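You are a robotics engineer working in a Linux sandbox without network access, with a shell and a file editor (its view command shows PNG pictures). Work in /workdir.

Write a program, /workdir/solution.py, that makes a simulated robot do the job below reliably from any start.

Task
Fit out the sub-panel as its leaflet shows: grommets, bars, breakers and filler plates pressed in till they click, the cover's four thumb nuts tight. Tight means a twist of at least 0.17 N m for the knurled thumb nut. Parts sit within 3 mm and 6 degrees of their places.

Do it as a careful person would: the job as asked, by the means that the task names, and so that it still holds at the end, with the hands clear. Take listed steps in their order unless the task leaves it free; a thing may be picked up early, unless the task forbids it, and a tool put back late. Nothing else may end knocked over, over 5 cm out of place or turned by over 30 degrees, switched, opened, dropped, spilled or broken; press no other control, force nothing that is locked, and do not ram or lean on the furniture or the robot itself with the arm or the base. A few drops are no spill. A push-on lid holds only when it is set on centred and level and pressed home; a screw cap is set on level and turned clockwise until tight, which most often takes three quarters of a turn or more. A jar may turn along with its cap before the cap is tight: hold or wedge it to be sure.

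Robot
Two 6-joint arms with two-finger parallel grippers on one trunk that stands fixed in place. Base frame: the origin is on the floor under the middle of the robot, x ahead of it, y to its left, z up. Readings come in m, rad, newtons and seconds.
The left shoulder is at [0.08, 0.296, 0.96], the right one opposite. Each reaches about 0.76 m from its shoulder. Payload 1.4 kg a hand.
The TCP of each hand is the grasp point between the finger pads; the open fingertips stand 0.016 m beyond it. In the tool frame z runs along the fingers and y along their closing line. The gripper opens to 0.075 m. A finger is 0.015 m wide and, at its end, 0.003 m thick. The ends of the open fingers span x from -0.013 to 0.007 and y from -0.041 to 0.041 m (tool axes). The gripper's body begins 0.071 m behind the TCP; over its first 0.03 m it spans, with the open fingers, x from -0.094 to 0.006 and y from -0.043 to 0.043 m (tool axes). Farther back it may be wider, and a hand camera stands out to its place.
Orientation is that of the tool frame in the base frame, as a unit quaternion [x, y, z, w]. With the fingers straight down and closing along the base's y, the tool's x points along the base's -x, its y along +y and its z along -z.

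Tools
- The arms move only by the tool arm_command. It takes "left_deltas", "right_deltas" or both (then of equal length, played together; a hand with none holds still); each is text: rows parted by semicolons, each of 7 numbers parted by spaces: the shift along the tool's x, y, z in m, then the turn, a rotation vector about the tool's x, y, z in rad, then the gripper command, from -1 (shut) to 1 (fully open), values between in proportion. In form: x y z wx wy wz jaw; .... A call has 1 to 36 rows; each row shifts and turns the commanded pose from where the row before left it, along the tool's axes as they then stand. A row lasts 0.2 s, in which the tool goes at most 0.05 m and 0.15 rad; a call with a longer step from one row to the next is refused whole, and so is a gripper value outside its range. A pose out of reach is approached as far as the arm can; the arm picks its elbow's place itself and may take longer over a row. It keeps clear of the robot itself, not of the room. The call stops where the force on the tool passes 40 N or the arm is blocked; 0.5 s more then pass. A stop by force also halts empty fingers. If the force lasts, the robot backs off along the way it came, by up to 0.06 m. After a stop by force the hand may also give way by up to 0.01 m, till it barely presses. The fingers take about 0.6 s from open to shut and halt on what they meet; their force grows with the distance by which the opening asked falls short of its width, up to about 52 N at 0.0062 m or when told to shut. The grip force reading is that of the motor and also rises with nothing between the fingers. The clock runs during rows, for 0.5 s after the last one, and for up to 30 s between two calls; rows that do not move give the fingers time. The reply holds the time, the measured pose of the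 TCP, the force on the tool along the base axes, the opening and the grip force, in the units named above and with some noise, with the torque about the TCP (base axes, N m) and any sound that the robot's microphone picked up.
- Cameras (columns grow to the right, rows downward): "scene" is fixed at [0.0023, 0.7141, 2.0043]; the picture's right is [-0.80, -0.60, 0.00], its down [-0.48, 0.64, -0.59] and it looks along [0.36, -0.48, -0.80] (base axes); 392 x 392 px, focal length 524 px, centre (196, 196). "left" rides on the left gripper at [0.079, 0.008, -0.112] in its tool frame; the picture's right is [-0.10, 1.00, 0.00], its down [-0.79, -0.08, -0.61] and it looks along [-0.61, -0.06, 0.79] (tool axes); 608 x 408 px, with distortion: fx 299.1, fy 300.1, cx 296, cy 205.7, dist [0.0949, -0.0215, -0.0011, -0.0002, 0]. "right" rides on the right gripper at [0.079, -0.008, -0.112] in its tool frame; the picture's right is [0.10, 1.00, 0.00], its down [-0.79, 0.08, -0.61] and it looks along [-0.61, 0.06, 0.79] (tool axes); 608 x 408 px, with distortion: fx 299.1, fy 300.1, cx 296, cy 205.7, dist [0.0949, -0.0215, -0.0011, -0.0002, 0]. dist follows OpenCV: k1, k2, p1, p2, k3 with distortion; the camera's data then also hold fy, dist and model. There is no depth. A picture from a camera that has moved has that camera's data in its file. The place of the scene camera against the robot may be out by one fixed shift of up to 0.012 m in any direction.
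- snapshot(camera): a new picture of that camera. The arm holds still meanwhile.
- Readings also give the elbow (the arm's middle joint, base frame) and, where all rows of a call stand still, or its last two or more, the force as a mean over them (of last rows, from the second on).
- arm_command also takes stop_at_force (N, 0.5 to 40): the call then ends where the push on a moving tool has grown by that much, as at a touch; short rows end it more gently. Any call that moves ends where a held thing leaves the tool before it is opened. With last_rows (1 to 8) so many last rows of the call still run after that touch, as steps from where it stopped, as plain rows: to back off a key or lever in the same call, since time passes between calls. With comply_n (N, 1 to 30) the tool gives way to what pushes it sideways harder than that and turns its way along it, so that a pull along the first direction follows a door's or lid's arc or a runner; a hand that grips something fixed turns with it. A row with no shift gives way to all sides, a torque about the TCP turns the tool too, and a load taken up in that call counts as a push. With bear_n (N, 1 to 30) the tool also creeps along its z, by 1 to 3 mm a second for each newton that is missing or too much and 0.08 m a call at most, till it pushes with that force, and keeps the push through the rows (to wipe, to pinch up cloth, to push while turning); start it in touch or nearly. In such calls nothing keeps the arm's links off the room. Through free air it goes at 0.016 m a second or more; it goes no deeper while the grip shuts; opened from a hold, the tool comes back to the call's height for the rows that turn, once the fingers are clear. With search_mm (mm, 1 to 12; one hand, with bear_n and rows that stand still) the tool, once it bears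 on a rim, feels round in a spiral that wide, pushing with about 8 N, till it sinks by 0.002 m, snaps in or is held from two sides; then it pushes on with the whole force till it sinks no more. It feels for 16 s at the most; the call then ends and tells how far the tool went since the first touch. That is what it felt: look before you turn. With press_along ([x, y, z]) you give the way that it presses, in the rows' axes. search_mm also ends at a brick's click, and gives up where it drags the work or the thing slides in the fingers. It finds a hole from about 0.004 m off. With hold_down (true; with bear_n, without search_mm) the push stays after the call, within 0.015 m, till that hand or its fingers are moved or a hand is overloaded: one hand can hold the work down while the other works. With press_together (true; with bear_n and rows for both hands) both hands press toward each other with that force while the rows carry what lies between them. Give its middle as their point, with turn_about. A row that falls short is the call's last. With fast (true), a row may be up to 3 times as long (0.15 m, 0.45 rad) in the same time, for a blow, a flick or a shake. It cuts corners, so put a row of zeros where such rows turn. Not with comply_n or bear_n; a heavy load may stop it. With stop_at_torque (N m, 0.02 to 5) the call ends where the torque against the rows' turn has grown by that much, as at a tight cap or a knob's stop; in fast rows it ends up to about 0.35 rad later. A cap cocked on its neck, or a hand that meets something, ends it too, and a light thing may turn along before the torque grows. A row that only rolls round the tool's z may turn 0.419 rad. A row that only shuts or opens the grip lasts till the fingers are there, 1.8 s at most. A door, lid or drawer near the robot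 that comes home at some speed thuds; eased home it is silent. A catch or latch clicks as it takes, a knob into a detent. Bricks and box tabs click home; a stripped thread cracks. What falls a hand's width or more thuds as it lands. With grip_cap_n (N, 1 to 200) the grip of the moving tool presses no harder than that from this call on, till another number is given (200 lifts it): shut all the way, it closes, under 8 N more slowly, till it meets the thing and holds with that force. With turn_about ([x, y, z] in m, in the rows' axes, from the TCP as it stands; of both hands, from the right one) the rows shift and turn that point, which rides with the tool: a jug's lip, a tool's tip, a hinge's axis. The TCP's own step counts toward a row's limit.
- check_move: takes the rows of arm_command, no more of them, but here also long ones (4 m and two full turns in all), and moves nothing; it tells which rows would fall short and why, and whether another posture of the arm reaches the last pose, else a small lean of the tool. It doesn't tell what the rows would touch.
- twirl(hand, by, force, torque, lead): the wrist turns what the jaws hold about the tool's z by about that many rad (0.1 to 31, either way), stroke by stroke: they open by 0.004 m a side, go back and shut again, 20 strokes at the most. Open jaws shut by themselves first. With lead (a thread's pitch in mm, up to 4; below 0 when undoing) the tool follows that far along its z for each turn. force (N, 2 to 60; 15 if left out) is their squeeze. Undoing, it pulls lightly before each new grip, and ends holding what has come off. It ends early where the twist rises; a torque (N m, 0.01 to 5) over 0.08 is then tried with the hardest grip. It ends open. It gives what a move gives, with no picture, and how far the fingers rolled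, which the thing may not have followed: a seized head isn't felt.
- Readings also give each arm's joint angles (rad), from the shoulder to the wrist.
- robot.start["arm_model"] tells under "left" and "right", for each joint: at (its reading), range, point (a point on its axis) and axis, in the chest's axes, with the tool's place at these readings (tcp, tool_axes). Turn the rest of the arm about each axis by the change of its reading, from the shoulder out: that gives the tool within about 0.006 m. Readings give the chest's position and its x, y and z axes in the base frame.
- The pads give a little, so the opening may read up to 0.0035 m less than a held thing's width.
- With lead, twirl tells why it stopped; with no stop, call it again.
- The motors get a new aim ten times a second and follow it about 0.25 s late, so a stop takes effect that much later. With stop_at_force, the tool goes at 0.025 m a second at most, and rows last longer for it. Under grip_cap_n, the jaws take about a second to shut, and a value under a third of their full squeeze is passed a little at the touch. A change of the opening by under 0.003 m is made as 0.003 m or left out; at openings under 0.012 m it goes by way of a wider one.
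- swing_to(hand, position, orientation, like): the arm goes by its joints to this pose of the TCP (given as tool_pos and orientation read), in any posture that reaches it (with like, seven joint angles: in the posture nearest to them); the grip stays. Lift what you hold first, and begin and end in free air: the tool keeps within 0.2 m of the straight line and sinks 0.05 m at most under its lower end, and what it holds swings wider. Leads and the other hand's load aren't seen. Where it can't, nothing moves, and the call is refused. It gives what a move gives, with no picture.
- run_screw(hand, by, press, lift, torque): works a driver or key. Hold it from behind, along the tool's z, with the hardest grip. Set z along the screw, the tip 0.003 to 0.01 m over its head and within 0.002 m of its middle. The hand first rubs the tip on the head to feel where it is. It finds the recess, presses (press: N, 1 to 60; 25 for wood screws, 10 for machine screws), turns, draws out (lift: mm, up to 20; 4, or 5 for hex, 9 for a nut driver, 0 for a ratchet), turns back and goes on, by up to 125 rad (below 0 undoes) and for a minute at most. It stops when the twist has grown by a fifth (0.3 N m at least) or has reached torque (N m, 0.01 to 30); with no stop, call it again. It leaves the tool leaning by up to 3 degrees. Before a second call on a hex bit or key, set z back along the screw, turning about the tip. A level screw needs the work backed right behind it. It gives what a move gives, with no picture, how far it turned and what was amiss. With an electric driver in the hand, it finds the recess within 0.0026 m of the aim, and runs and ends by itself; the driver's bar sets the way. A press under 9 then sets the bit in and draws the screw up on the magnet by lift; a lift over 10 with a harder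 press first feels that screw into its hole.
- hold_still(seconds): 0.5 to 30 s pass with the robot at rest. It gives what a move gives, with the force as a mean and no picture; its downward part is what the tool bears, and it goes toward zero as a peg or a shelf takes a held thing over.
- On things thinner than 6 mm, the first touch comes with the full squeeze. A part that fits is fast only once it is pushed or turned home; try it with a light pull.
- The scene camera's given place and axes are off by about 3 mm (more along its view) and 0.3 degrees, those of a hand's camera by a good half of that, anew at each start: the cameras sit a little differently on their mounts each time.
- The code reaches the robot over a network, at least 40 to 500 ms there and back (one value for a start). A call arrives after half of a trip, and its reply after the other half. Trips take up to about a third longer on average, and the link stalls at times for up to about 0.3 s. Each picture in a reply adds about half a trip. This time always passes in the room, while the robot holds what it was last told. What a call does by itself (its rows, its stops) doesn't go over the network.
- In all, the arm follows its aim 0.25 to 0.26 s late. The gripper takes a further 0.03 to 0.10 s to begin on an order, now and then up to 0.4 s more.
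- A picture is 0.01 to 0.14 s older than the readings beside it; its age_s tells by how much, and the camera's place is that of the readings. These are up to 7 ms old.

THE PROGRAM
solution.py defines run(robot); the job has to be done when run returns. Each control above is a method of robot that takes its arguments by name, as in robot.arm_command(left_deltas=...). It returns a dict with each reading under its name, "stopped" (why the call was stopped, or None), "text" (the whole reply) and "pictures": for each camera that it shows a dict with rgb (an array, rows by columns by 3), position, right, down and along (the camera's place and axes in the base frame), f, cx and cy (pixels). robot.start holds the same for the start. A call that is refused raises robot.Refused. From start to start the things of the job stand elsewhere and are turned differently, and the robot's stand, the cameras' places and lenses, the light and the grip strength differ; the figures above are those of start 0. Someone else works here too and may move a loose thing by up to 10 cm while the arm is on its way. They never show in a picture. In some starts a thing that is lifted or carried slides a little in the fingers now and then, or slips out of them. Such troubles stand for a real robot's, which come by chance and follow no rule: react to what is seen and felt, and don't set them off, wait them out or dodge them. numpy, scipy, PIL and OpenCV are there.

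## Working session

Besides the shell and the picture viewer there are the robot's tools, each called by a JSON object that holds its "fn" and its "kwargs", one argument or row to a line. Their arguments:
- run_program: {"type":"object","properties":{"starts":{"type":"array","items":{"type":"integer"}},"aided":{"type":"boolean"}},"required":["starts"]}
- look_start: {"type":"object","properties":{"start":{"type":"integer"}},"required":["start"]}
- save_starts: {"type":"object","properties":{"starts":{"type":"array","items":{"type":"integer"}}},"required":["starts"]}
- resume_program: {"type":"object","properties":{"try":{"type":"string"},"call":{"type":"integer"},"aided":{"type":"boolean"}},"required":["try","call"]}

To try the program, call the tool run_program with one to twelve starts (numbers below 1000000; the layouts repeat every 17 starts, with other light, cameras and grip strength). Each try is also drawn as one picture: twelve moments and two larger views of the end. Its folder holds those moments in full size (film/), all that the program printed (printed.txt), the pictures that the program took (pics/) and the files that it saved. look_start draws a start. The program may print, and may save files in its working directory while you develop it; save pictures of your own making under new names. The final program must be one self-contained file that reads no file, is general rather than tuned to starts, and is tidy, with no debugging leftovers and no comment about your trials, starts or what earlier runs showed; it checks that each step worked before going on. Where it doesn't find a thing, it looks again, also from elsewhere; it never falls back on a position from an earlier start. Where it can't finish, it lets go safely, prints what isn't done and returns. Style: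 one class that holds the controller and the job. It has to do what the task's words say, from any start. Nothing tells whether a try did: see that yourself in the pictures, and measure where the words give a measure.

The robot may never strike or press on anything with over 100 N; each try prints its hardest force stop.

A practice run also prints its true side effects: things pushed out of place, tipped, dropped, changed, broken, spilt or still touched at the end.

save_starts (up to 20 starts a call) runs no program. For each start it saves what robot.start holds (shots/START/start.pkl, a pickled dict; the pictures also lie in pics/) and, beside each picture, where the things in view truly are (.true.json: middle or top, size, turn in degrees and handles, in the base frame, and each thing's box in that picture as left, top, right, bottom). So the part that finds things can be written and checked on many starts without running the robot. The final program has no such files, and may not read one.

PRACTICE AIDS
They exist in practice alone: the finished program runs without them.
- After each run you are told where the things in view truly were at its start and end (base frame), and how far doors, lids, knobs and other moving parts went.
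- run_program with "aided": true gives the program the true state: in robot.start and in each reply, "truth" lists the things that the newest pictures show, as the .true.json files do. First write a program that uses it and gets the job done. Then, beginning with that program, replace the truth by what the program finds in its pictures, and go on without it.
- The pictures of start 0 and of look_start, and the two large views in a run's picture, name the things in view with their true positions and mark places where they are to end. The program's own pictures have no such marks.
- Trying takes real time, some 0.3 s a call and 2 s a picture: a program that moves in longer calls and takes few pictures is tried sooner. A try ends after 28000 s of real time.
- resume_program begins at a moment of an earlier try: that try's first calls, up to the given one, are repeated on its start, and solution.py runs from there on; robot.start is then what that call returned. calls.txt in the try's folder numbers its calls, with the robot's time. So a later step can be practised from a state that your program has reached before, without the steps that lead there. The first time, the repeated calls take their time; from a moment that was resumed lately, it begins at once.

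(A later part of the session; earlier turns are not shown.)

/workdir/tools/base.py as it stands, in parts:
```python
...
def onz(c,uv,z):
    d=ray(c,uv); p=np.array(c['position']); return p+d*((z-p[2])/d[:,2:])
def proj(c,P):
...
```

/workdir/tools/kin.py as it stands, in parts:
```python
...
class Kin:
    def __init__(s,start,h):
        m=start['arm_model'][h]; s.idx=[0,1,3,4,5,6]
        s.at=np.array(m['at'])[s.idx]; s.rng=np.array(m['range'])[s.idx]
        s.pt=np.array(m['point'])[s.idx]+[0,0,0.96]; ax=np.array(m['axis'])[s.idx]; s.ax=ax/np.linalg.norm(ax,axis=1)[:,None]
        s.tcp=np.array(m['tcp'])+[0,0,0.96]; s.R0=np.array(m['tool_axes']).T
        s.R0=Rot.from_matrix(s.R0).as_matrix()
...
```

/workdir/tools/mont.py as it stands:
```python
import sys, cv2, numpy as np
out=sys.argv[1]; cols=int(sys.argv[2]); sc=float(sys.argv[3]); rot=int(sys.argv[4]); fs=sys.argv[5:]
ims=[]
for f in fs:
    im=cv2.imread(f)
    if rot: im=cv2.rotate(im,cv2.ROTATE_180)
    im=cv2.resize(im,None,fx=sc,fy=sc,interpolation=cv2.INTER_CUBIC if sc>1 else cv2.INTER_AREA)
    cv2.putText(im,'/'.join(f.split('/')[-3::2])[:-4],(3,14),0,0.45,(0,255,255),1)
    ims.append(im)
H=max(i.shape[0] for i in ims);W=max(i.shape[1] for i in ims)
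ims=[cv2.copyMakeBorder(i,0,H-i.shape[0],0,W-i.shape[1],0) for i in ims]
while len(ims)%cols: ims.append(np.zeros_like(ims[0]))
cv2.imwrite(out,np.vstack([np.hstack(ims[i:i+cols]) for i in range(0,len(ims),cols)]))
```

```bash
cd /workdir
cat > tools/vis.py <<'EOF'
import numpy as np, cv2
from types import SimpleNamespace as NS
from scipy.spatial import ConvexHull
from scipy.spatial.transform import Rotation as Rot

PAINTS = dict(wood=(165, 130, 92), board=(140, 100, 50), steel=(128, 128, 130), black=(42, 40, 38), hole=(40, 28, 16),
              copper=(215, 120, 65), white=(205, 198, 185), metal=(175, 172, 166), green=(40, 120, 50), red=(190, 45, 40),
              blue=(45, 85, 175), brass=(200, 155, 50), yellow=(215, 160, 25), hand=(55, 53, 50))
PAINT = {name: i for i, name in enumerate(PAINTS)}
TINT = np.log(np.array(list(PAINTS.values()), float) + 20)

def frame(p=(0, 0, 0), turn=(0, 0, 0)):
    T = np.eye(4)
    T[:3, :3] = cv2.Rodrigues(np.array(turn, float))[0]
    T[:3, 3] = p
    return T
def inv(T):
    out = np.zeros_like(T)
    out[..., :3, :3] = np.swapaxes(T[..., :3, :3], -1, -2)
    out[..., :3, 3] = -(out[..., :3, :3] @ T[..., :3, 3:])[..., 0]
    out[..., 3, 3] = 1
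    return out
def put(T, pts): return np.asarray(pts) @ T[:3, :3].T + T[:3, 3]
def rotvec(R): return cv2.Rodrigues(np.ascontiguousarray(R[:3, :3]))[0][:, 0]

def solid(paint, pts, step=2.5, edges=True):
    pts = np.array(pts, float) / 1000
    hull = ConvexHull(pts)
    planes, face = np.unique(np.round(hull.equations, 6) + 0.0, axis=0, return_inverse=True)
    face = face.ravel()
    marks = []
    for i, near in enumerate(hull.neighbors if edges else []):
        for j in near:
            if i < j and face[i] != face[j]:
                a, b = pts[list(set(hull.simplices[i]) & set(hull.simplices[j]))]
                n = max(1, round(np.linalg.norm(b - a) * 1000 / step))
                for t in (np.arange(n) + 0.5) / n:
                    marks.append(np.r_[a + t * (b - a), (b - a) / np.linalg.norm(b - a), planes[face[i], :3], planes[face[j], :3]])
    mid = (pts.min(0) + pts.max(0)) / 2
    return NS(paint=PAINT[paint], planes=planes, pts=pts, mid=mid, radius=np.linalg.norm(pts - mid, axis=1).max(),
              marks=np.array(marks).reshape(-1, 12))
def box(paint, x, y, z, **k):
    x, y = [(-v / 2, v / 2) if np.isscalar(v) else v for v in (x, y)]
    return solid(paint, [(a, b, c) for a in x for b in y for c in z], **k)
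def rod(paint, at, d, z, axis=2, d2=None, n=16, **k):
    a = (np.arange(n) + 0.5) * 2 * np.pi / n
    g = 0.5 / np.cos(np.pi / n) ** 0.67
    pts = np.array([(at[0] + g * w * np.cos(t), at[1] + g * w * np.sin(t), h) for t in a for w, h in zip((d, d2 or d), z)])
    return solid(paint, pts[:, {2: [0, 1, 2], 1: [0, 2, 1], 0: [2, 0, 1]}[axis]], **k)
def shape(solids):
    return NS(solids=solids, marks=np.vstack([s.marks for s in solids]),
              owner=np.concatenate([np.full(len(s.marks), i) for i, s in enumerate(solids)]),
              mids=np.array([s.mid for s in solids]), radii=np.array([s.radius for s in solids]))

def cast(scene, rays):
    """Nearest hit of each camera ray on a list of (shape, pose in the camera frame)."""
    n = len(rays)
    hit = NS(depth=np.full(n, 9.0), thing=np.full(n, -1), solid=np.full(n, -1), paint=np.full(n, -1), normal=np.zeros((n, 3)))
    length2 = (rays ** 2).sum(1)
    for k, (sh, T) in enumerate(scene):
        eye = -T[:3, 3] @ T[:3, :3]
        local = rays @ T[:3, :3]
        rel = sh.mids - eye
        near = (rel ** 2).sum(1)[:, None] - np.maximum(rel @ local.T, 0) ** 2 / length2 < sh.radii[:, None] ** 2
        for i in np.flatnonzero(near.any(1)):
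            s = sh.solids[i]
            idx = np.flatnonzero(near[i])
            slope = s.planes[:, :3] @ local[idx].T + 1e-12
            t = -(s.planes[:, :3] @ eye + s.planes[:, 3])[:, None] / slope
            enter = np.where(slope < 0, t, -9)
            first = enter.max(0)
            ok = (first < np.where(slope > 0, t, 9).min(0)) & (first > 0) & (first < hit.depth[idx])
            if ok.any():
                idx = idx[ok]
                hit.depth[idx], hit.thing[idx], hit.solid[idx], hit.paint[idx] = first[ok], k, i, s.paint
                hit.normal[idx] = s.planes[enter[:, ok].argmax(0), :3] @ T[:3, :3].T
    return hit

def develop(pic):
    f, fy = pic['f'], pic.get('fy', pic['f'])
    K = np.array([[f, 0, pic['cx']], [0, fy, pic['cy']], [0, 0, 1]])
    h, w = pic['rgb'].shape[:2]
    K2 = np.array([[f, 0, pic['cx']], [0, f, pic['cy']], [0, 0, 1]])
    mx, my = cv2.initUndistortRectifyMap(K, np.array(pic.get('dist', np.zeros(5)), float), None, K2, (w, h), cv2.CV_32FC1)
    rgb = cv2.remap(pic['rgb'].astype(np.float32), mx, my, cv2.INTER_CUBIC, borderMode=cv2.BORDER_REPLICATE).clip(0, 255)
    valid = (mx > 1) & (mx < w - 2) & (my > 3) & (my < h - 2)
    T = np.eye(4)
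    T[:3, :3] = Rot.from_matrix(np.array([pic['right'], pic['down'], pic['along']]).T).as_matrix()
    T[:3, 3] = pic['position']
    soft = cv2.GaussianBlur(rgb, (0, 0), 0.8)
    return NS(rgb=rgb, soft=soft, log=np.log(soft + 20), valid=valid, f=f, c=np.array([pic['cx'], pic['cy']]), read=T, size=(w, h))
def pixels(v, P): return P[..., :2] / np.maximum(P[..., 2:], 1e-3) * v.f + v.c
def rays_at(v, uv): return np.c_[(uv - v.c) / v.f, np.ones(len(uv))]
def sample(img, uv):
    uv = np.asarray(uv, np.float32); sh = uv.shape[:-1]; flat = uv.reshape(-1, 2); n = len(flat)
    pad = np.zeros((-n % 256, 2), np.float32)
    out = cv2.remap(img, np.vstack([flat, pad]).reshape(-1, 256, 2), None, cv2.INTER_LINEAR, borderMode=cv2.BORDER_REPLICATE)
    return out.reshape(-1, *img.shape[2:])[:n].reshape(*sh, *img.shape[2:])

def outline(v, sh, T, others=(), gap=2.0):
    """The edge marks of a shape that the camera can see, with the colour step expected across each."""
    m = sh.marks
    P = put(T, m[:, :3])
    fa, fb = ((m[:, 6:9] @ T[:3, :3].T) * P).sum(1) < 0, ((m[:, 9:] @ T[:3, :3].T) * P).sum(1) < 0
    uv = pixels(v, P)
    ok = np.where((m[:, 6:9] * m[:, 9:]).sum(1) > 0.85, fa != fb, fa | fb) & (P[:, 2] > 0.02) & (uv > 3).all(1) & (uv < np.array(v.size) - 4).all(1)
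    idx = np.flatnonzero(ok)
    idx = idx[v.valid[uv[idx, 1].astype(int), uv[idx, 0].astype(int)]]
    P, uv = P[idx], uv[idx]
    along = pixels(v, P + m[idx, 3:6] @ T[:3, :3].T * 1e-3) - uv
    span = np.linalg.norm(along, axis=1) + 1e-9
    normal = along[:, ::-1] * (-1, 1) / span[:, None]
    n = len(idx)
    h = cast([(sh, T), *others], rays_at(v, np.vstack([uv + normal * d for d in (-0.15, 0.15, -gap, gap)])))
    thing, sol, depth, paint, face = (a.reshape(4, n, *a.shape[1:]) for a in (h.thing, h.solid, h.depth, h.paint, h.normal))
    own = ((thing[:2] == 0) & (sol[:2] == sh.owner[idx]) & (np.abs(depth[:2] - P[:, 2]) < 0.002)).any(0)
    covered = (depth[:2] < P[:, 2] - 0.002).any(0) | ((thing[2:] != 0) & (depth[2:] < P[:, 2] - 0.002)).any(0)
    differ = (paint[2] != paint[3]) | ((face[2] * face[3]).sum(1) < 0.8) | (np.abs(depth[2] - depth[3]) > 0.012)
    clean = (paint[0] == paint[2]) & (paint[1] == paint[3])
    keep = own & ~covered & differ & clean & (span > 0.25 * v.f * 1e-3 / P[:, 2])
    step = np.where((paint[2:] >= 0).all(0)[:, None], TINT[paint[3]] - TINT[paint[2]], 0)
    return NS(idx=idx[keep], pts=m[idx[keep], :3], normal=normal[keep], step=step[keep], uv=uv[keep], paint=paint[2:, keep].T)

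LUMA = np.array([[1, 1, 1], [1, -1, 0], [0.5, 0.5, -1]]) * [[1 / 3], [0.9], [0.9]]
def responses(v, marks, uv, reach):
    t = np.arange(-reach - 0.5, reach + 0.6, 0.5)
    prof = sample(v.log, uv[:, None] + marks.normal[:, None] * t[:, None]) @ LUMA.T
    grad = prof[:, 2:] - prof[:, :-2]
    step = marks.step @ LUMA.T
    size = np.linalg.norm(step, axis=1, keepdims=True)
    signed = np.maximum((grad * (step / (size + 1e-9))[:, None]).sum(2), 0)
    return t[1:-1], np.where(size > 0.45, signed, np.abs(grad[..., 0]))

def matches(v, marks, uv, reach):
    t, r = responses(v, marks, uv, reach + 1)
    peak = (r[:, 1:-1] >= r[:, :-2]) & (r[:, 1:-1] > r[:, 2:])
    merit = peak * np.sqrt(r[:, 1:-1]) * np.exp(-0.5 * (t[1:-1] / (0.8 * reach)) ** 2)
    k = merit.argmax(1) + 1
    i = np.arange(len(k))
    a, b, c = r[i, k - 1], r[i, k], r[i, k + 1]
    off = t[k] + 0.25 * (a - c) / np.minimum(a - 2 * b + c, -1e-6)
    return np.where(merit.max(1) > 0, off, 0), (merit.max(1) > 0) * b ** 2 / (b ** 2 + 0.04 ** 2)

def jacobian(v, T, marks):
    """Pixels across each edge per small shift and turn of the shape in its own axes."""
    P = put(T, marks.pts)
    g = np.c_[marks.normal, -(marks.normal * P[:, :2]).sum(1) / P[:, 2]] * (v.f / P[:, 2:]) @ T[:3, :3]
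    return np.c_[g, np.cross(marks.pts, g)]

def fit(v, sh, T, others=(), spread=(0.02,) * 3 + (0.2,) * 3, reaches=(8, 5, 3, 2, 1.5), carried=()):
    T0, prior = T, np.diag(1 / np.array(spread) ** 2)
    for reach in reaches:
        marks = outline(v, sh, T, [*others, *[(s, T @ A) for s, A in carried]])
        if len(marks.idx) < 12: return None
        for _ in range(3):
            uv = pixels(v, put(T, marks.pts))
            off, w0 = matches(v, marks, uv, reach)
            J = jacobian(v, T, marks)
            D = inv(T0) @ T
            away, d = np.r_[D[:3, 3], rotvec(D)], np.zeros(6)
            for scale in (reach, reach / 2, reach / 3):
                w = w0 / (1 + ((off - J @ d) / scale) ** 2) ** 2
                H = J.T @ (J * w[:, None]) / 4
                d = np.linalg.solve(H + prior, J.T @ (w * off) / 4 - prior @ away)
            T = T @ frame(d[:3], d[3:])
    res = off - J @ d
    good = w0 * np.exp(-0.5 * (res / 0.7) ** 2)
    return NS(T=T, info=H, score=good.mean(), count=len(off), marks=marks, res=res, w=w, w0=w0)

def render(v, scene, scale=1):
    w, h = v.size
    uv = (np.stack(np.meshgrid(np.arange(w * scale), np.arange(h * scale)), -1).reshape(-1, 2) + 0.5) / scale - 0.5
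    hit = cast(scene, rays_at(v, uv))
    col = np.array(list(PAINTS.values()) + [(255, 0, 255)], float)[hit.paint] * (0.75 + 0.25 * hit.normal @ [0.3, 0.6, -0.7])[:, None]
    return col.reshape(h * scale, w * scale, 3).astype(np.uint8)
def draw(v, items, scale=2, crop=None, rot=True):
    im = cv2.resize(v.rgb.astype(np.uint8), None, fx=scale, fy=scale, interpolation=cv2.INTER_CUBIC)
    for uv, col in items:
        for p in uv: cv2.circle(im, tuple(int(x) for x in np.round(((p + 0.5) * scale - 0.5) * 8)), 6, col, -1, cv2.LINE_AA, 3)
    if crop is not None: im = im[crop[1] * scale:crop[3] * scale, crop[0] * scale:crop[2] * scale]
    return (cv2.rotate(im, cv2.ROTATE_180) if rot else im)[..., ::-1]
EOF
cat > /tmp/a.py <<'EOF'
import sys; sys.path.insert(0,'tools')
from base import *
import glob
np.set_printoptions(precision=3,suppress=True,linewidth=200)
for i in range(17):
    st,log,mv=pickle.load(open(f'data/s{i}/log.pkl','rb')); P=[r['pictures'][r['cam']] for r in log]
    sh=[]
    for k in (0,1):
        g=cv2.cvtColor(P[k]['rgb'],7).astype(np.float32); a=cv2.GaussianBlur(g,(0,0),0.7);b=cv2.GaussianBlur(g,(0,0),2.5)
        ga=np.hypot(cv2.Sobel(a,5,1,0),cv2.Sobel(a,5,0,1));gb=np.hypot(cv2.Sobel(b,5,1,0),cv2.Sobel(b,5,0,1)); m=gb>np.percentile(gb,98)
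        sh+= [ga[m].max()/gb[m].max(), np.median(np.abs(g-cv2.GaussianBlur(g,(0,0),1)))]
    p=P[3]; im=p['rgb'].astype(float); m=((im[...,1]>1.35*im[...,0])&(im[...,1]>1.25*im[...,2])&(im[...,1]>35)).astype(np.uint8); m[250:]=0
    n,l,s,c=cv2.connectedComponentsWithStats(m); k=1+s[1:,4].argmax()
    print(i,np.array(sh),'green',onz(p,c[k],0.77)[0],s[k,4], P[0]['rgb'][:150].reshape(-1,3).mean(0).round(),P[1]['rgb'][:150].reshape(-1,3).mean(0).round())
EOF
python3 /tmp/a.py
```

```text
0 [2.876 0.966 2.276 0.918] green [ 0.548 -0.143  0.77 ] 231 [128. 102.  77.] [134. 111.  89.]
1 [2.776 0.769 2.315 1.13 ] green [ 0.51  -0.131  0.77 ] 202 [139. 112.  88.] [158. 120.  93.]
2 [2.182 0.937 2.508 0.667] green [ 0.408 -0.194  0.77 ] 1390 [135. 111.  83.] [152. 125.  94.]
3 [2.84  0.866 2.224 0.911] green [ 0.393 -0.255  0.77 ] 826 [116.  91.  64.] [159. 124.  88.]
4 [2.106 0.606 2.372 0.756] green [ 0.44  -0.091  0.77 ] 515 [136. 108.  80.] [152. 120.  90.]
5 [2.842 0.869 2.614 0.725] green [ 0.468 -0.19   0.77 ] 948 [153. 125.  99.] [184. 150. 122.]
6 [2.637 0.892 2.383 1.223] green [ 0.352 -0.093  0.77 ] 2631 [154. 125.  92.] [155. 136. 112.]
7 [2.225 0.809 2.233 0.631] green [ 0.48  -0.149  0.77 ] 547 [135. 115.  95.] [158. 129. 105.]
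8 [2.53  0.957 2.443 1.366] green [ 0.389 -0.102  0.77 ] 1998 [133. 108.  87.] [177. 151. 126.]
9 [2.463 0.814 2.373 0.993] green [ 0.454 -0.083  0.77 ] 243 [160. 127. 100.] [177. 160. 137.]
10 [2.716 0.874 2.617 1.452] green [ 0.411 -0.08   0.77 ] 1856 [156. 137. 113.] [186. 156. 127.]
11 [2.648 0.779 2.832 1.171] green [ 0.418 -0.024  0.77 ] 1759 [177. 148. 116.] [195. 166. 134.]
12 [2.696 1.373 2.426 0.77 ] green [ 0.391 -0.194  0.77 ] 1693 [108.  91.  69.] [125. 103.  75.]
13 [2.702 1.392 2.397 0.952] green [ 0.404 -0.139  0.77 ] 1518 [157. 138. 114.] [193. 170. 139.]
14 [2.415 0.923 2.778 0.958] green [ 0.34  -0.172  0.77 ] 837 [105.  93.  74.] [155. 144. 122.]
15 [2.452 0.901 2.66  1.619] green [ 0.351 -0.032  0.77 ] 2678 [158. 133. 104.] [153. 134. 105.]
16 [2.824 1.283 2.304 0.879] green [ 0.35  -0.033  0.77 ] 2489 [162. 144. 119.] [144. 124.  98.]
```

```bash
cd /workdir; cat > tools/arm.py <<'EOF'
def about(axis, angle):
    angle = np.asarray(angle, float)
    T = np.zeros(angle.shape + (4, 4))
    i, j = (axis + 1) % 3, (axis + 2) % 3
    T[..., axis, axis] = T[..., 3, 3] = 1
    T[..., i, i] = T[..., j, j] = np.cos(angle)
    T[..., j, i] = np.sin(angle)
    T[..., i, j] = -T[..., j, i]
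    return T
AXES = (2, 1, 1, 1, 0, 2)
def arm_geometry(start, hand):
    m = start['arm_model'][hand]
    used = [0, 1, 3, 4, 5, 6]
    at, axis, point = (np.array(m[k])[used] for k in ('at', 'axis', 'point'))
    side = np.sign(axis[0, 2])
    sign, zero = np.array([side, 1, 1, 1, side, side]), np.array([0, 0, 0, 0, np.pi / 2, 0])
    q = (at - zero) * sign
    point = np.vstack([point, m['tcp']]) + [0, 0, 0.96]
    point[4] = point[5] + axis[5] * ((point[4] - point[5]) @ axis[5])
    point[5] = point[4]
    links, T = [], np.eye(4)
    for i in range(7):
        links.append(put(inv(T), point[i]))
        T = T @ frame(links[-1]) @ (about(AXES[i], q[i]) if i < 6 else np.eye(4))
    return NS(links=np.array(links), limits=np.sort((np.array(m['range'])[used] - zero[:, None]) * sign[:, None], 1), sign=sign, zero=zero)
def forward(arm, q, frames=False):
    T, out = np.eye(4), []
    for i in range(6):
        T = T @ frame(arm.links[i]) @ about(AXES[i], q[..., i])
        out.append(T)
    T = T @ frame(arm.links[6])
    return (T, out) if frames else T
def inverse(arm, T):
    L = arm.links
    R = T[..., :3, :3]
    w = T[..., :3, 3] - R @ L[6] - L[0]
    q0 = np.arctan2(w[..., 1], w[..., 0])
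    M = about(2, -q0)[..., :3, :3] @ R
    pitch = np.arctan2(M[..., 0, 2], M[..., 2, 2]) % (2 * np.pi)
    q4 = -np.arcsin(M[..., 1, 2].clip(-1, 1))
    q5 = np.arctan2(M[..., 1, 0], M[..., 1, 1])
    r = np.hypot(w[..., 0], w[..., 1]) - L[1, 0] - L[4, 2] * np.sin(pitch)
    h = w[..., 2] - L[1, 2] - L[4, 2] * np.cos(pitch)
    a, b, bend = L[2, 2], np.hypot(L[3, 0], L[3, 2]), np.arctan2(-L[3, 0], L[3, 2])
    c = (r * r + h * h - a * a - b * b) / (2 * a * b)
    e = np.arccos(c.clip(-1, 1))
    q1 = np.arctan2(r, h) - np.arctan2(b * np.sin(e), a + b * np.cos(e))
    q2 = e + bend
    return np.stack([q0, q1, q2, pitch - q1 - q2, q4, q5], -1)
def slack(arm, q):
    return np.minimum(np.minimum(q - arm.limits[:, 0], arm.limits[:, 1] - q).min(-1), q[..., 2] - 0.5)
EOF
cat > /tmp/a.py <<'EOF'
import sys; sys.path.insert(0,'tools')
from vis import *; exec(open('tools/arm.py').read())
import pickle
np.set_printoptions(precision=4,suppress=True,linewidth=200)
for s in (0,15):
  st,log,mv=pickle.load(open(f'data/s{s}/log.pkl','rb'))
  for h in('left','right'):
    A=arm_geometry(st,h); print(A.links.ravel(),A.limits.ravel())
    m=st['arm_model'][h]; T=np.eye(4);T[:3,:3]=np.array(m['tool_axes']).T;T[:3,3]=np.array(m['tcp'])+[0,0,.96]
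    M=inv(T)@develop(st['pictures'][h]).read; print('mount',M[:3].ravel())
    for r in [r for r in log if r['cam']==h][:3]:
        l=r['last'];q=(np.array(l[h+'_joint angles'])[[0,1,3,4,5,6]]-A.zero)*A.sign
        Tt=develop(r['pictures'][h]).read@inv(M)
        print(q,(inverse(A,Tt)-q)*1000,(forward(A,q)[:3,3]-l[h+'_tool_pos'])*1000,(Tt[:3,3]-l[h+'_tool_pos'])*1000)
EOF
python3 /tmp/a.py
```

```text
[ 0.06    0.3     0.9191  0.02   -0.      0.0409 -0.      0.      0.264  -0.06   -0.0001  0.245  -0.      0.0001  0.074   0.      0.      0.      0.044  -0.0001  0.1663] [-3.0194  2.5831 -1.5359  2.0595  0.0349  3.0543 -1.5359  1.5359 -1.5359  1.5359 -2.0595  2.0595]
mount [-0.0968 -0.787  -0.6094  0.0785  0.9953 -0.076  -0.06    0.0082  0.0009 -0.6123  0.7906 -0.1127]
[-0.005  -0.248   1.958   1.431  -0.0002 -0.01  ] [-1.3551 -0.2995  0.3623 -0.112  -0.6356 -1.4255] [-0.0023  0.2426 -0.0603] [-0.0602  0.0534 -0.1   ]
[-0.002   0.119   1.522   1.33   -0.0002 -0.002 ] [-0.9449 -1.1711 -0.0467 -0.2889 -0.6409 -1.5981] [ 0.1644  0.1114 -0.5639] [ 0.1799 -0.146  -0.2328]
[ 0.084   0.117   1.482   1.119  -0.0022 -0.002 ] [ 1.4893  1.2795 -0.8529 -0.4384 -0.8399  0.5188] [-0.2258  0.0108  0.0299] [ 0.0833  0.72   -0.1183]
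[ 0.06   -0.3     0.9191  0.02    0.0001  0.0409  0.      0.      0.264  -0.0601 -0.      0.245   0.0001 -0.      0.0741 -0.      0.      0.      0.044  -0.      0.1662] [-2.5831  3.0194 -1.5359  2.0595  0.0349  3.0543 -1.5359  1.5359 -1.5359  1.5359 -2.0595  2.0595]
mount [ 0.0983 -0.787  -0.6091  0.0787  0.9952  0.078   0.0598 -0.0082  0.0005 -0.612   0.7908 -0.1126]
[ 0.003  -0.25    1.963   1.426   0.0032  0.003 ] [ 0.8837  0.6985  0.9659 -1.9734  1.7268  1.3646] [ 0.031  -0.0552  0.06  ] [ 0.3668 -0.1265 -0.3276]
[-0.002   0.112   1.529   1.325   0.0002  0.    ] [ 0.9924  0.1864 -0.7539 -1.5061  0.8618  0.4447] [ 0.0406 -0.2689  0.012 ] [ 0.6115 -0.0877  0.1604]
[-0.084   0.115   1.484   1.115   0.0022 -0.003 ] [ 0.495   0.6946 -0.2704  0.371  -0.5435 -0.8518] [-0.0245 -0.4469 -0.0066] [ 0.0464 -0.2116 -0.1504]
[ 0.06    0.3     0.9191  0.02    0.      0.0409  0.     -0.      0.264  -0.0601 -0.0001  0.245   0.      0.      0.074   0.      0.      0.      0.044   0.      0.1663] [-3.0194  2.5831 -1.5359  2.0595  0.0349  3.0543 -1.5359  1.5359 -1.5359  1.5359 -2.0595  2.0595]
mount [-0.0964 -0.7871 -0.6093  0.079   0.9954 -0.0766 -0.0586  0.0074 -0.0005 -0.6121  0.7909 -0.1128]
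[-0.003  -0.248   1.965   1.429   0.0038 -0.002 ] [-1.6547  0.3966  0.5791  0.5102 -0.1193 -1.3441] [-0.1527 -0.1009  0.0493] [-0.3569 -0.3674 -0.1064]
[ 0.002   0.119   1.527   1.326  -0.0002  0.002 ] [-2.181   2.028  -3.475   0.9573  0.5998 -0.6627] [-0.0655  0.4186 -0.3621] [ 0.5564 -0.3203 -0.0656]
[ 0.082   0.119   1.482   1.117  -0.0022 -0.002 ] [-0.4691  0.3102 -0.5572 -1.5189  1.1427 -0.1478] [-0.2289  0.0958 -0.0781] [ 0.3119 -0.1864  0.0866]
[ 0.06   -0.3     0.9191  0.02   -0.      0.0409 -0.      0.0001  0.264  -0.06   -0.0001  0.2449 -0.0001 -0.      0.074   0.     -0.      0.      0.0441  0.      0.1663] [-2.5831  3.0194 -1.5359  2.0595  0.0349  3.0543 -1.5359  1.5359 -1.5359  1.5359 -2.0595  2.0595]
mount [ 0.0985 -0.7871 -0.6089  0.0796  0.9952  0.0775  0.0606 -0.0072 -0.0005 -0.6119  0.791  -0.1126]
[ 0.     -0.248   1.963   1.424   0.0002  0.    ] [-0.6071 -4.3193  7.1067 -0.966   1.0104  0.259 ] [-0.0577  0.1804  0.0267] [-1.6171 -0.066  -0.8773]
[0.01   0.129  1.506  1.339  0.0002 0.012 ] [ 0.7577  1.8572 -1.2996 -0.436   0.5768  0.0075] [-0.0393 -0.1011  0.1414] [ 0.3592  0.0423 -0.0788]
[-0.082   0.131   1.477   1.119   0.0022  0.    ] [-0.6176  2.3415 -3.597   1.2286 -0.7299  0.8364] [0.0279 0.0209 0.0773] [ 0.503  -0.0733  0.2681]
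```

```bash
cd /workdir; cat > tools/exp.py <<'EOF'
import pickle
class E:
    def __init__(s, robot):
        s.r=robot; s.last=robot.start; s.log=[]; s.moves=[]; s.out=open('log.txt','w')
        s.arm={h:arm_geometry(robot.start,h) for h in('left','right')}
        s.c={h:forward(s.arm[h],s.q(h)) for h in('left','right')}
        s.jaw={'left':1,'right':1}
    def p(s,*a): print(*a,file=s.out,flush=True)
    def q(s,h): return (np.array(s.last[h+'_joint angles'])[[0,1,3,4,5,6]]-s.arm[h].zero)*s.arm[h].sign
    def T(s,h):
        T=np.eye(4);T[:3,:3]=Rot.from_quat(s.last[h+'_orientation']).as_matrix();T[:3,3]=s.last[h+'_tool_pos'];return T
    def play(s,h,Ts,jaw=None,**k):
        if jaw is not None: s.jaw[h]=jaw
        for i in range(0,len(Ts),36):
            rows=[]
            for T in Ts[i:i+36]:
                D=inv(s.c[h])@T; rows.append([*D[:3,3],*rotvec(D),s.jaw[h]]); s.c[h]=T
            r=s.last=s.r.arm_command(**{h+'_deltas':';'.join(' '.join('%.6f'%v for v in r) for r in rows)},**k)
            s.moves.append((h,s.c[h],{k:v for k,v in r.items() if k not in('pictures',)}))
            if r['stopped']: s.p('stopped',r['stopped']); s.c[h]=s.T(h); break
        return r
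    def joint(s,h,q,jaw=None,step=0.035,**k):
        A=s.arm[h];q0=inverse(A,s.c[h])
        for n in range(1,200):
            Ts=forward(A,q0+(q-q0)*np.linspace(0,1,n+1)[:,None]);D=inv(Ts[:-1])@Ts[1:]
            if np.linalg.norm(D[:,:3,3],axis=1).max()<step and max(np.linalg.norm(rotvec(d)) for d in D)<0.13: break
        return s.play(h,Ts[1:],jaw,**k)
    def line(s,h,T,jaw=None,step=0.03,**k):
        T0=s.c[h];rv=rotvec(inv(T0)@T);n=int(max(1,np.ceil(np.linalg.norm(T[:3,3]-T0[:3,3])/step),np.ceil(np.linalg.norm(rv)/0.12)))
        Ts=[]
        for t in np.arange(1,n+1)/n:
            X=T0@frame(turn=rv*t);X[:3,3]=T0[:3,3]*(1-t)+T[:3,3]*t;Ts.append(X)
        return s.play(h,Ts,jaw,**k)
    def snap(s,c):
        r=dict(s.r.snapshot(camera=c)); r['cam']=c; r['last']={k:v for k,v in s.last.items() if k not in('pictures','truth')}; s.log.append(r); return r
    def save(s): pickle.dump((s.r.start,s.log,s.moves),open('log.pkl','wb'))
DOWN=np.diag([-1.,1,-1,1])
def tool(p,az,tilt,roll=0): return frame(p)@about(2,np.radians(az))@about(1,-np.radians(tilt))@DOWN@about(2,np.radians(roll))
def polar(h,az,r,z,tilt,roll=0):
    sg=1 if h=='left' else -1; a=np.radians(az)*sg
    return tool([0.06+r*np.cos(a),0.3*sg+r*np.sin(a),z],az*sg,tilt,roll)
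EOF
cat tools/vis.py tools/arm.py tools/exp.py > solution.py; cat >> solution.py <<'EOF'
def run(robot):
    x=E(robot); rng=np.random.default_rng(1)
    C={15:np.array([0.41,0.03,0.78]),6:np.array([0.41,-0.03,0.78])}[15 if x.T('right')[2,3]<0.95 else 6]
    for h in('right','left'): x.line(h,polar(h,20,0.25,1.0,5),-1)
    for h in('right','left'):
        A=x.arm[h]; M=inv(x.T(h))@develop(x.snap(h)['pictures'][h]).read
        qs=[]
        while len(qs)<36:
            p=C+[rng.uniform(-.2,.1),rng.uniform(-.25,.25),rng.uniform(.1,.22)]
            T=frame(p)@about(2,(a:=rng.uniform(-3.2,3.2)))@about(1,rng.uniform(0,0.8))@about(2,-a+rng.uniform(-2.5,2.5))@DOWN
            q=inverse(A,T); cam=T@M; c=put(inv(cam),C); uv=c[:2]/c[2]
            if slack(A,q)>0.12 and cam[2,3]>0.92 and put(T,[-0.09,0,-0.07])[2]>0.92 and c[2]>0 and abs(uv[0])<0.55 and -0.55<uv[1]<-0.1: qs.append(q)
        q=inverse(A,x.c[h])
        while qs:
            q=qs.pop(int(np.argmin([np.abs(a-q).sum() for a in qs])))
            T=forward(A,q); 
            x.joint(h,q); x.play(h,[x.c[h]]); x.snap(h)
        T=x.c[h].copy(); x.line(h,frame([0,0,max(0,0.93-T[2,3])])@T); x.joint(h,inverse(A,polar(h,20,0.25,1.0,5)))
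    x.save()
EOF
```

```text
(no output)
```

{"fn": "run_program", "kwargs": {
  "starts": [15,6]
}}

```text
start 15: the program ran to its end; ended at 228 s after 224 calls; force stops 0; side effects: none; picture: runs/007_start15/film.png
truly, at the start (base frame, m): panel cover middle [0.377, -0.39, 0.751], turned -7.0 degrees; cable grommet middle [0.248, 0.046, 0.75], turned -110.0 degrees; cable grommet middle [0.225, 0.234, 0.75], turned -156.0 degrees; cable grommet middle [0.567, 0.174, 0.75], turned 52.0 degrees; neutral bar middle [0.305, 0.282, 0.751], turned -90.0 degrees; ground bar middle [0.412, 0.486, 0.748], turned -92.0 degrees; twenty amp breaker middle [0.509, 0.263, 0.777], turned -99.0 degrees; fifteen amp breaker middle [0.525, 0.357, 0.752], turned 142.0 degrees; fifteen amp breaker middle [0.548, 0.511, 0.752], turned 39.0 degrees; twenty amp breaker middle [0.502, 0.426, 0.777], turned -90.0 degrees; fifteen amp breaker middle [0.383, 0.245, 0.752], turned 40.0 degrees; twenty amp breaker middle [0.233, 0.476, 0.752], turned 30.0 degrees; thirty amp breaker middle [0.416, 0.366, 0.777], turned -98.0 degrees; knurled thumb nut middle [0.287, 0.193, 0.747], turned 4.0 degrees; knurled thumb nut middle [0.269, -0.06, 0.747], turned 176.0 degrees; knurled thumb nut middle [0.311, 0.397, 0.747], turned 8.0 degrees
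truly, at the end (base frame, m): panel cover middle [0.377, -0.39, 0.751], turned -7.0 degrees; cable grommet middle [0.248, 0.046, 0.75], turned -110.0 degrees; cable grommet middle [0.225, 0.234, 0.75], turned -156.0 degrees; neutral bar middle [0.305, 0.282, 0.751], turned -90.0 degrees; ground bar middle [0.412, 0.486, 0.748], turned -92.0 degrees; twenty amp breaker middle [0.509, 0.263, 0.777], turned -99.0 degrees; fifteen amp breaker middle [0.525, 0.357, 0.752], turned 142.0 degrees; fifteen amp breaker middle [0.548, 0.511, 0.752], turned 39.0 degrees; twenty amp breaker middle [0.502, 0.426, 0.777], turned -90.0 degrees; fifteen amp breaker middle [0.383, 0.245, 0.752], turned 40.0 degrees; twenty amp breaker middle [0.233, 0.476, 0.752], turned 30.0 degrees; thirty amp breaker middle [0.416, 0.366, 0.777], turned -98.0 degrees; knurled thumb nut middle [0.287, 0.193, 0.747], turned 4.0 degrees; knurled thumb nut middle [0.254, -0.135, 0.747], turned 116.0 degrees; knurled thumb nut middle [0.311, 0.397, 0.747], turned 8.0 degrees; filler plate middle [0.232, 0.377, 0.749], turned 136.0 degrees

start 6: the program ran to its end; ended at 204 s after 224 calls; force stops 0; side effects: none; picture: runs/007_start6/film.png
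truly, at the start (base frame, m): panel cover middle [0.368, -0.357, 0.751], turned 13.0 degrees; cable grommet middle [0.32, 0.493, 0.75], turned 137.0 degrees; cable grommet middle [0.289, -0.171, 0.75], turned 81.0 degrees; cable grommet middle [0.204, 0.077, 0.75], turned -67.0 degrees; neutral bar middle [0.323, 0.344, 0.748], turned 103.0 degrees; ground bar middle [0.421, 0.469, 0.748], turned 134.0 degrees; twenty amp breaker middle [0.506, 0.194, 0.777], turned -121.0 degrees; fifteen amp breaker middle [0.482, 0.257, 0.777], turned -95.0 degrees; fifteen amp breaker middle [0.527, 0.34, 0.752], turned -112.0 degrees; twenty amp breaker middle [0.529, 0.443, 0.752], turned -160.0 degrees; fifteen amp breaker middle [0.242, 0.015, 0.752], turned 56.0 degrees; twenty amp breaker middle [0.285, 0.192, 0.752], turned 32.0 degrees; thirty amp breaker middle [0.408, 0.349, 0.766], turned 82.0 degrees; knurled thumb nut middle [0.287, -0.036, 0.747], turned 99.0 degrees; knurled thumb nut middle [0.202, -0.048, 0.747], turned -14.0 degrees; knurled thumb nut middle [0.256, 0.101, 0.747], turned 64.0 degrees
truly, at the end (base frame, m): panel cover middle [0.368, -0.357, 0.751], turned 13.0 degrees; cable grommet middle [0.32, 0.493, 0.75], turned 137.0 degrees; cable grommet middle [0.204, 0.077, 0.75], turned -67.0 degrees; neutral bar middle [0.323, 0.344, 0.748], turned 103.0 degrees; ground bar middle [0.421, 0.469, 0.748], turned 134.0 degrees; twenty amp breaker middle [0.506, 0.194, 0.777], turned -121.0 degrees; fifteen amp breaker middle [0.482, 0.257, 0.777], turned -95.0 degrees; fifteen amp breaker middle [0.527, 0.34, 0.752], turned -112.0 degrees; twenty amp breaker middle [0.529, 0.443, 0.752], turned -160.0 degrees; fifteen amp breaker middle [0.242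, 0.015, 0.752], turned 56.0 degrees; twenty amp breaker middle [0.285, 0.192, 0.752], turned 32.0 degrees; thirty amp breaker middle [0.408, 0.349, 0.766], turned 82.0 degrees; knurled thumb nut middle [0.287, -0.036, 0.747], turned 99.0 degrees; knurled thumb nut middle [0.209, -0.148, 0.747], turned 167.0 degrees; knurled thumb nut middle [0.202, -0.048, 0.747], turned -14.0 degrees; knurled thumb nut middle [0.256, 0.101, 0.747], turned 64.0 degrees
```

```bash
cd /workdir; F=($(ls runs/007_start15/pics/*right.png)); python3 tools/mont.py v/a.png 5 0.55 1 ${F[@]:2:20}
```

```text
(no output)
```

View /workdir/v/a.png

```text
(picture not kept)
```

```bash
cd /workdir; ls tools; cat > tools/crop.py <<'EOF'
import sys, cv2, numpy as np
# crop.py out cols scale  file:x0,y0,x1,y1 ... (coordinates in the 180deg-rotated picture)
out=sys.argv[1]; cols=int(sys.argv[2]); sc=float(sys.argv[3]); ims=[]
for a in sys.argv[4:]:
    f,b=a.split(':'); x0,y0,x1,y1=map(int,b.split(','))
    im=cv2.rotate(cv2.imread(f),cv2.ROTATE_180)[y0:y1,x0:x1]
    im=(255*(im/255.)**0.7).astype(np.uint8)
    ims.append(cv2.resize(im,None,fx=sc,fy=sc,interpolation=cv2.INTER_CUBIC))
H=max(i.shape[0] for i in ims);W=max(i.shape[1] for i in ims)
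ims=[cv2.copyMakeBorder(i,0,H-i.shape[0],0,W-i.shape[1],0) for i in ims]
while len(ims)%cols: ims.append(np.zeros_like(ims[0]))
cv2.imwrite(out,np.vstack([np.hstack(ims[i:i+cols]) for i in range(0,len(ims),cols)]))
EOF
P=runs/007_start15/pics; python3 tools/crop.py v/a.png 2 3.2 $P/073_right.png:170,200,410,408 $P/014_right.png:130,200,370,408 $P/066_right.png:130,200,370,408 $P/021_right.png:130,200,370,408
```

```text
arm.py
base.py
base2.py
exp.py
kin.py
mont.py
vis.py
```

View /workdir/v/a.png

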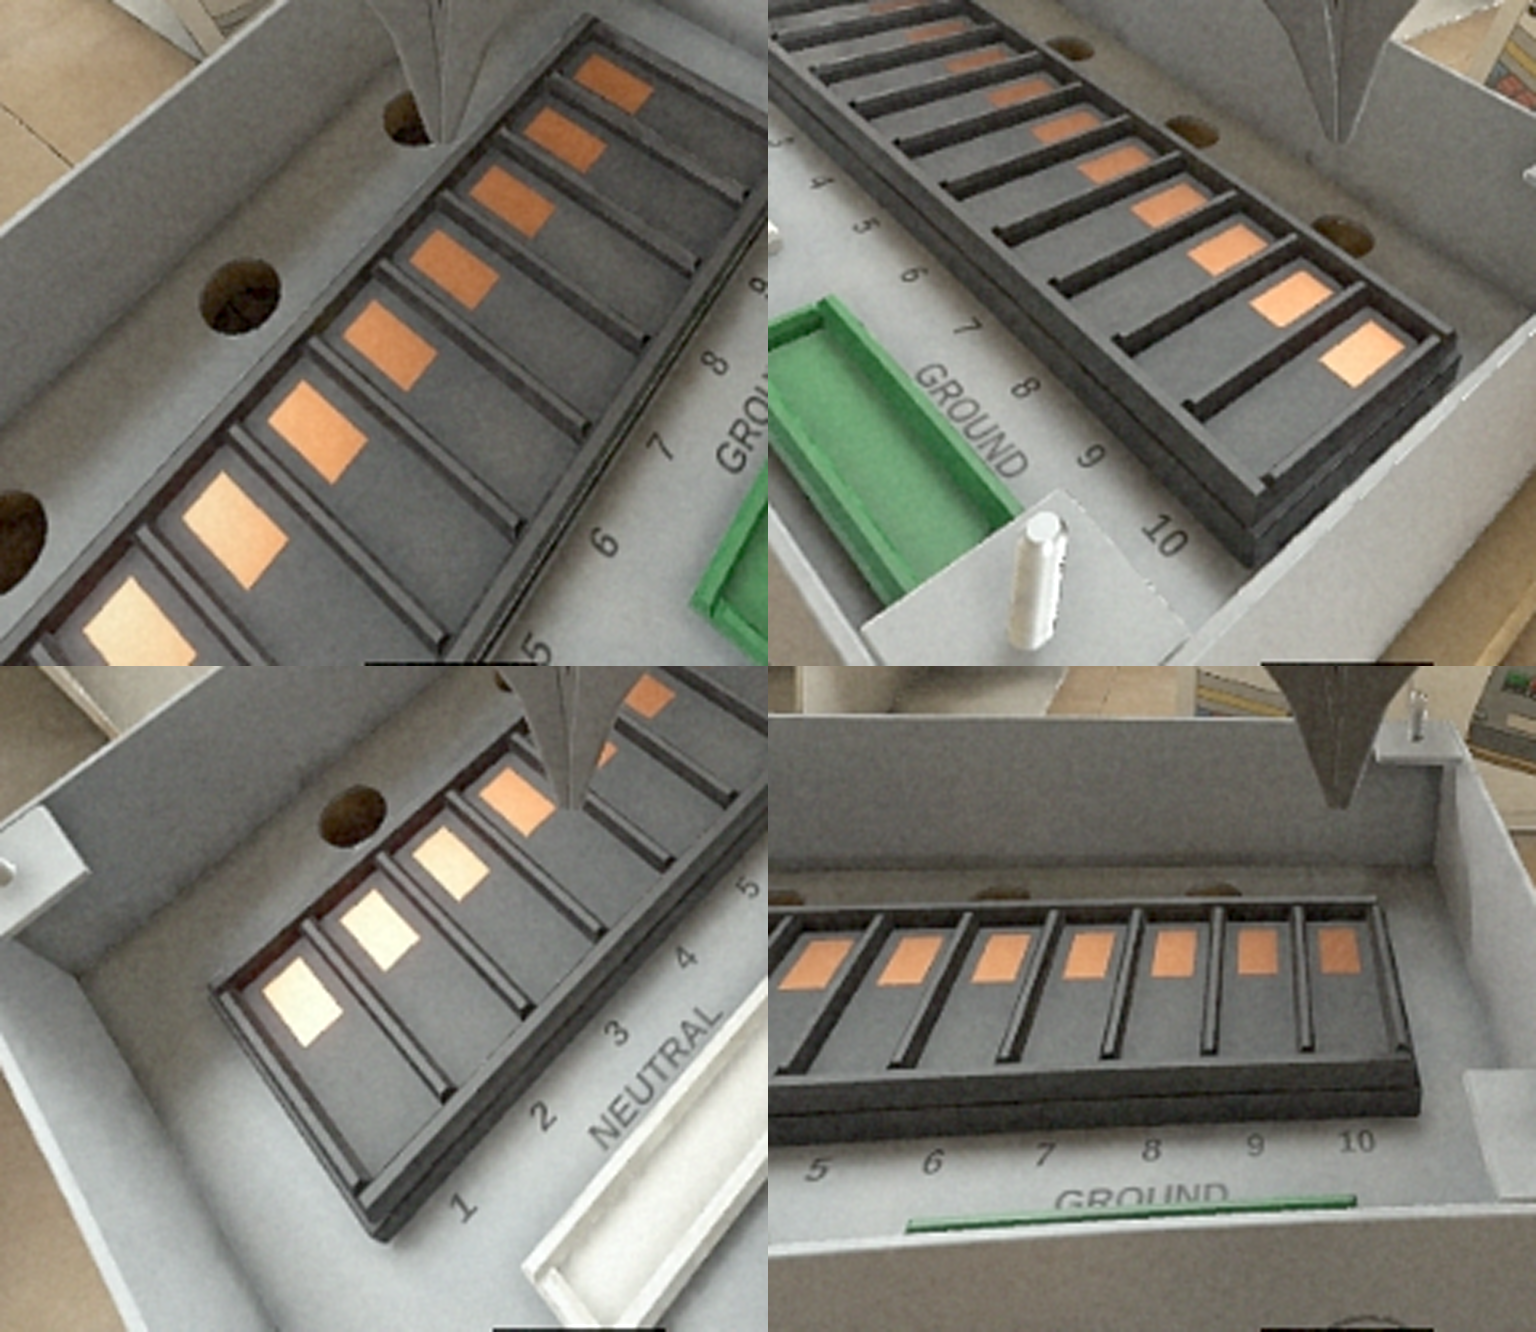

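```bash
cd /workdir; cat > tools/pm.py <<'EOF'
from vis import *
import pickle, glob
exec(open('/workdir/tools/arm.py').read())
P0=dict(W=167,D=105,H=65,wall=2,sx=150,sy=87.5,sd=6,sh=16,ear=34,earT=3,hx=76.5,hy=82,hd=20,pitch=26.9,ry0=-19,ry1=56,rx=137.5,plate=8,rail=16,rw=4,
 tw=14,ty0=27,ty1=49,seatx=67,seatL=106,seaty=-62,seatW=24,seatH=6,seatT=3.5,bx=179,by=117,floor=3,board=14)
def panel_model(p):
    g=NS(**p); S=[box('steel',2*g.W,2*g.D,(-g.floor,0),step=8),box('board',2*g.bx,2*g.by,(-g.floor-g.board,-g.floor),step=8)]
    for s in(-1,1):
        S+=[box('steel',sorted((s*g.W,s*(g.W-g.wall))),2*g.D,(0,g.H),step=6),box('steel',2*g.W,sorted((s*g.D,s*(g.D-g.wall))),(0,g.H),step=6)]
        for t in(-1,1):
            S+=[box('steel',sorted((s*g.W,s*(g.W-g.ear))),sorted((t*g.D,t*(g.D-g.ear))),(g.H-g.earT,g.H)),rod('metal',(s*g.sx,t*g.sy),g.sd,(g.H,g.H+g.sh))]
    S+=[rod('hole',(k*g.hx,g.hy),g.hd,(0,0.1),n=24) for k in(-1,0,1)]
    S+=[box('black',2*g.rx,(g.ry0,g.ry1),(0,g.plate),step=5),box('black',2*g.rx,(g.ry0,g.ry0+g.rw),(g.plate,g.rail),step=5),box('black',2*g.rx,(g.ry1-g.rw,g.ry1),(g.plate,g.rail),step=5)]
    for k in range(11): S.append(box('black',((k-5)*g.pitch-2.2,(k-5)*g.pitch+2.2),(g.ry0,g.ry1),(g.plate,g.rail-0.5),edges=k in(0,10),step=5))
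    for k in range(10): S.append(box('copper',((k-4.5)*g.pitch-g.tw/2,(k-4.5)*g.pitch+g.tw/2),(g.ty0,g.ty1),(g.plate,g.plate+0.1),step=3.5))
    for s,c in((-1,'white'),(1,'green')):
        S.append(box(c,(s*g.seatx-g.seatL/2,s*g.seatx+g.seatL/2),(g.seaty-g.seatW/2,g.seaty+g.seatW/2),(0,g.seatH),step=4))
    return shape(S)
def load(path):
    st,log,mv=pickle.load(open(path+'/log.pkl','rb')); V=[]
    for r in log:
        if r['cam']=='scene': continue
        v=develop(r['pictures'][r['cam']]); v.hand=r['cam']; v.last=r['last']; v.truth=r.get('truth'); V.append(v)
    return st,V,mv
def static_mask(V):
    for h in('left','right'):
        G=np.array([v.rgb.mean(2) for v in V if v.hand==h]); 
        m=(np.percentile(G,85,axis=0)<np.percentile(G[:,330:400,260:340],85)*1.35).astype(np.uint8); m[:150]=0
        m=cv2.morphologyEx(m,cv2.MORPH_CLOSE,np.ones((15,15))); n,l=cv2.connectedComponents(m); m=l==l[380,300]
        m=cv2.dilate(m.astype(np.uint8),np.ones((11,11)))>0
        for v in V:
            if v.hand==h: v.valid=v.valid&~m
EOF
cat > /tmp/a.py <<'EOF'
import sys; sys.path.insert(0,'tools')
from pm import *
import time
np.set_printoptions(precision=1,suppress=True,linewidth=200)
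st,V,mv=load('runs/007_start15'); static_mask(V)
sh=panel_model(P0); print(len(sh.marks))
T0=frame([0.41,0.033,0.757],[0,0,-np.pi/2])
def lock(v,sh,T):
    best=None
    m=outline(v,sh,T); 
    gx=[cv2.Sobel(v.log@LUMA.T.astype(np.float32),5,1,0)/4,cv2.Sobel(v.log@LUMA.T.astype(np.float32),5,0,1)/4]
    st=m.step@LUMA.T; k=np.linalg.norm(st,axis=1)>0.6; st=st[k]/np.linalg.norm(st[k],axis=1)[:,None]; n=m.normal[k]; uv=m.uv[k]
    sc=[]
    for a in(-0.08,-0.04,0,0.04,0.08):
      Ta=frame(turn=[0,0,a])@T; uv=pixels(v,put(Ta,m.pts[k])); uv+=m.uv[k].mean(0)-uv.mean(0)
      sft=np.stack(np.meshgrid(np.arange(-40,41,2),np.arange(-40,41,2)),-1).reshape(-1,2)
      U=uv[None,::2]+sft[:,None]
      r=((sample(gx[0],U)*n[::2,:1]+sample(gx[1],U)*n[::2,1:])*st[::2]).sum(2); s=np.sqrt(r.clip(0)).mean(1); i=s.argmax()
      a0=rays_at(v,pixels(v,put(Ta,m.pts[k])).mean(0)[None])[0];a1=rays_at(v,(uv.mean(0)+sft[i])[None])[0]
      sc.append((s[i],frame(turn=np.cross(a0,a1)/np.linalg.norm(a0)/np.linalg.norm(a1))@Ta))
    return max(sc,key=lambda a:a[0])[1]
ims=[]
for i in (1,2,9,10,12,16):
    v=V[i]; t=time.time(); T=lock(v,sh,inv(v.read)@T0); r=fit(v,sh,T,reaches=(8,8,5,5,3,2,1.5)); W=v.read@r.T
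    print(i,r.score,r.count,W[:3,3]*1000,np.degrees(rotvec(W@inv(T0))),time.time()-t)
    ims.append(draw(v,[(r.marks.uv,(255,0,255))],2,(0,0,608,300)))
cv2.imwrite('v/a.png',np.vstack(ims[2:4]))
EOF
python3 /tmp/a.py
```

```text
4300
1 0.4727564480161625 1170 [411.6  23.6 759.5] [0.5 0.8 0.1] 0.25757861137390137
2 0.5083249499766749 1147 [412.7  22.5 757.3] [0.5 2.  0.2] 0.23723864555358887
9 0.5016668355715767 1427 [410.9  21.4 760.7] [-1.3  1.4 -1.1] 0.2963876724243164
10 0.4885777175408142 1286 [413.   23.4 760.7] [ 0.   1.3 -0.7] 0.27337026596069336
12 0.44428702961682637 1170 [412.8  23.1 764.9] [-0.6  1.9 -0.8] 0.23360180854797363
16 0.5802334040578383 1211 [415.1  22.4 757.1] [ 0.7  1.7 -0.2] 0.2919788360595703
```

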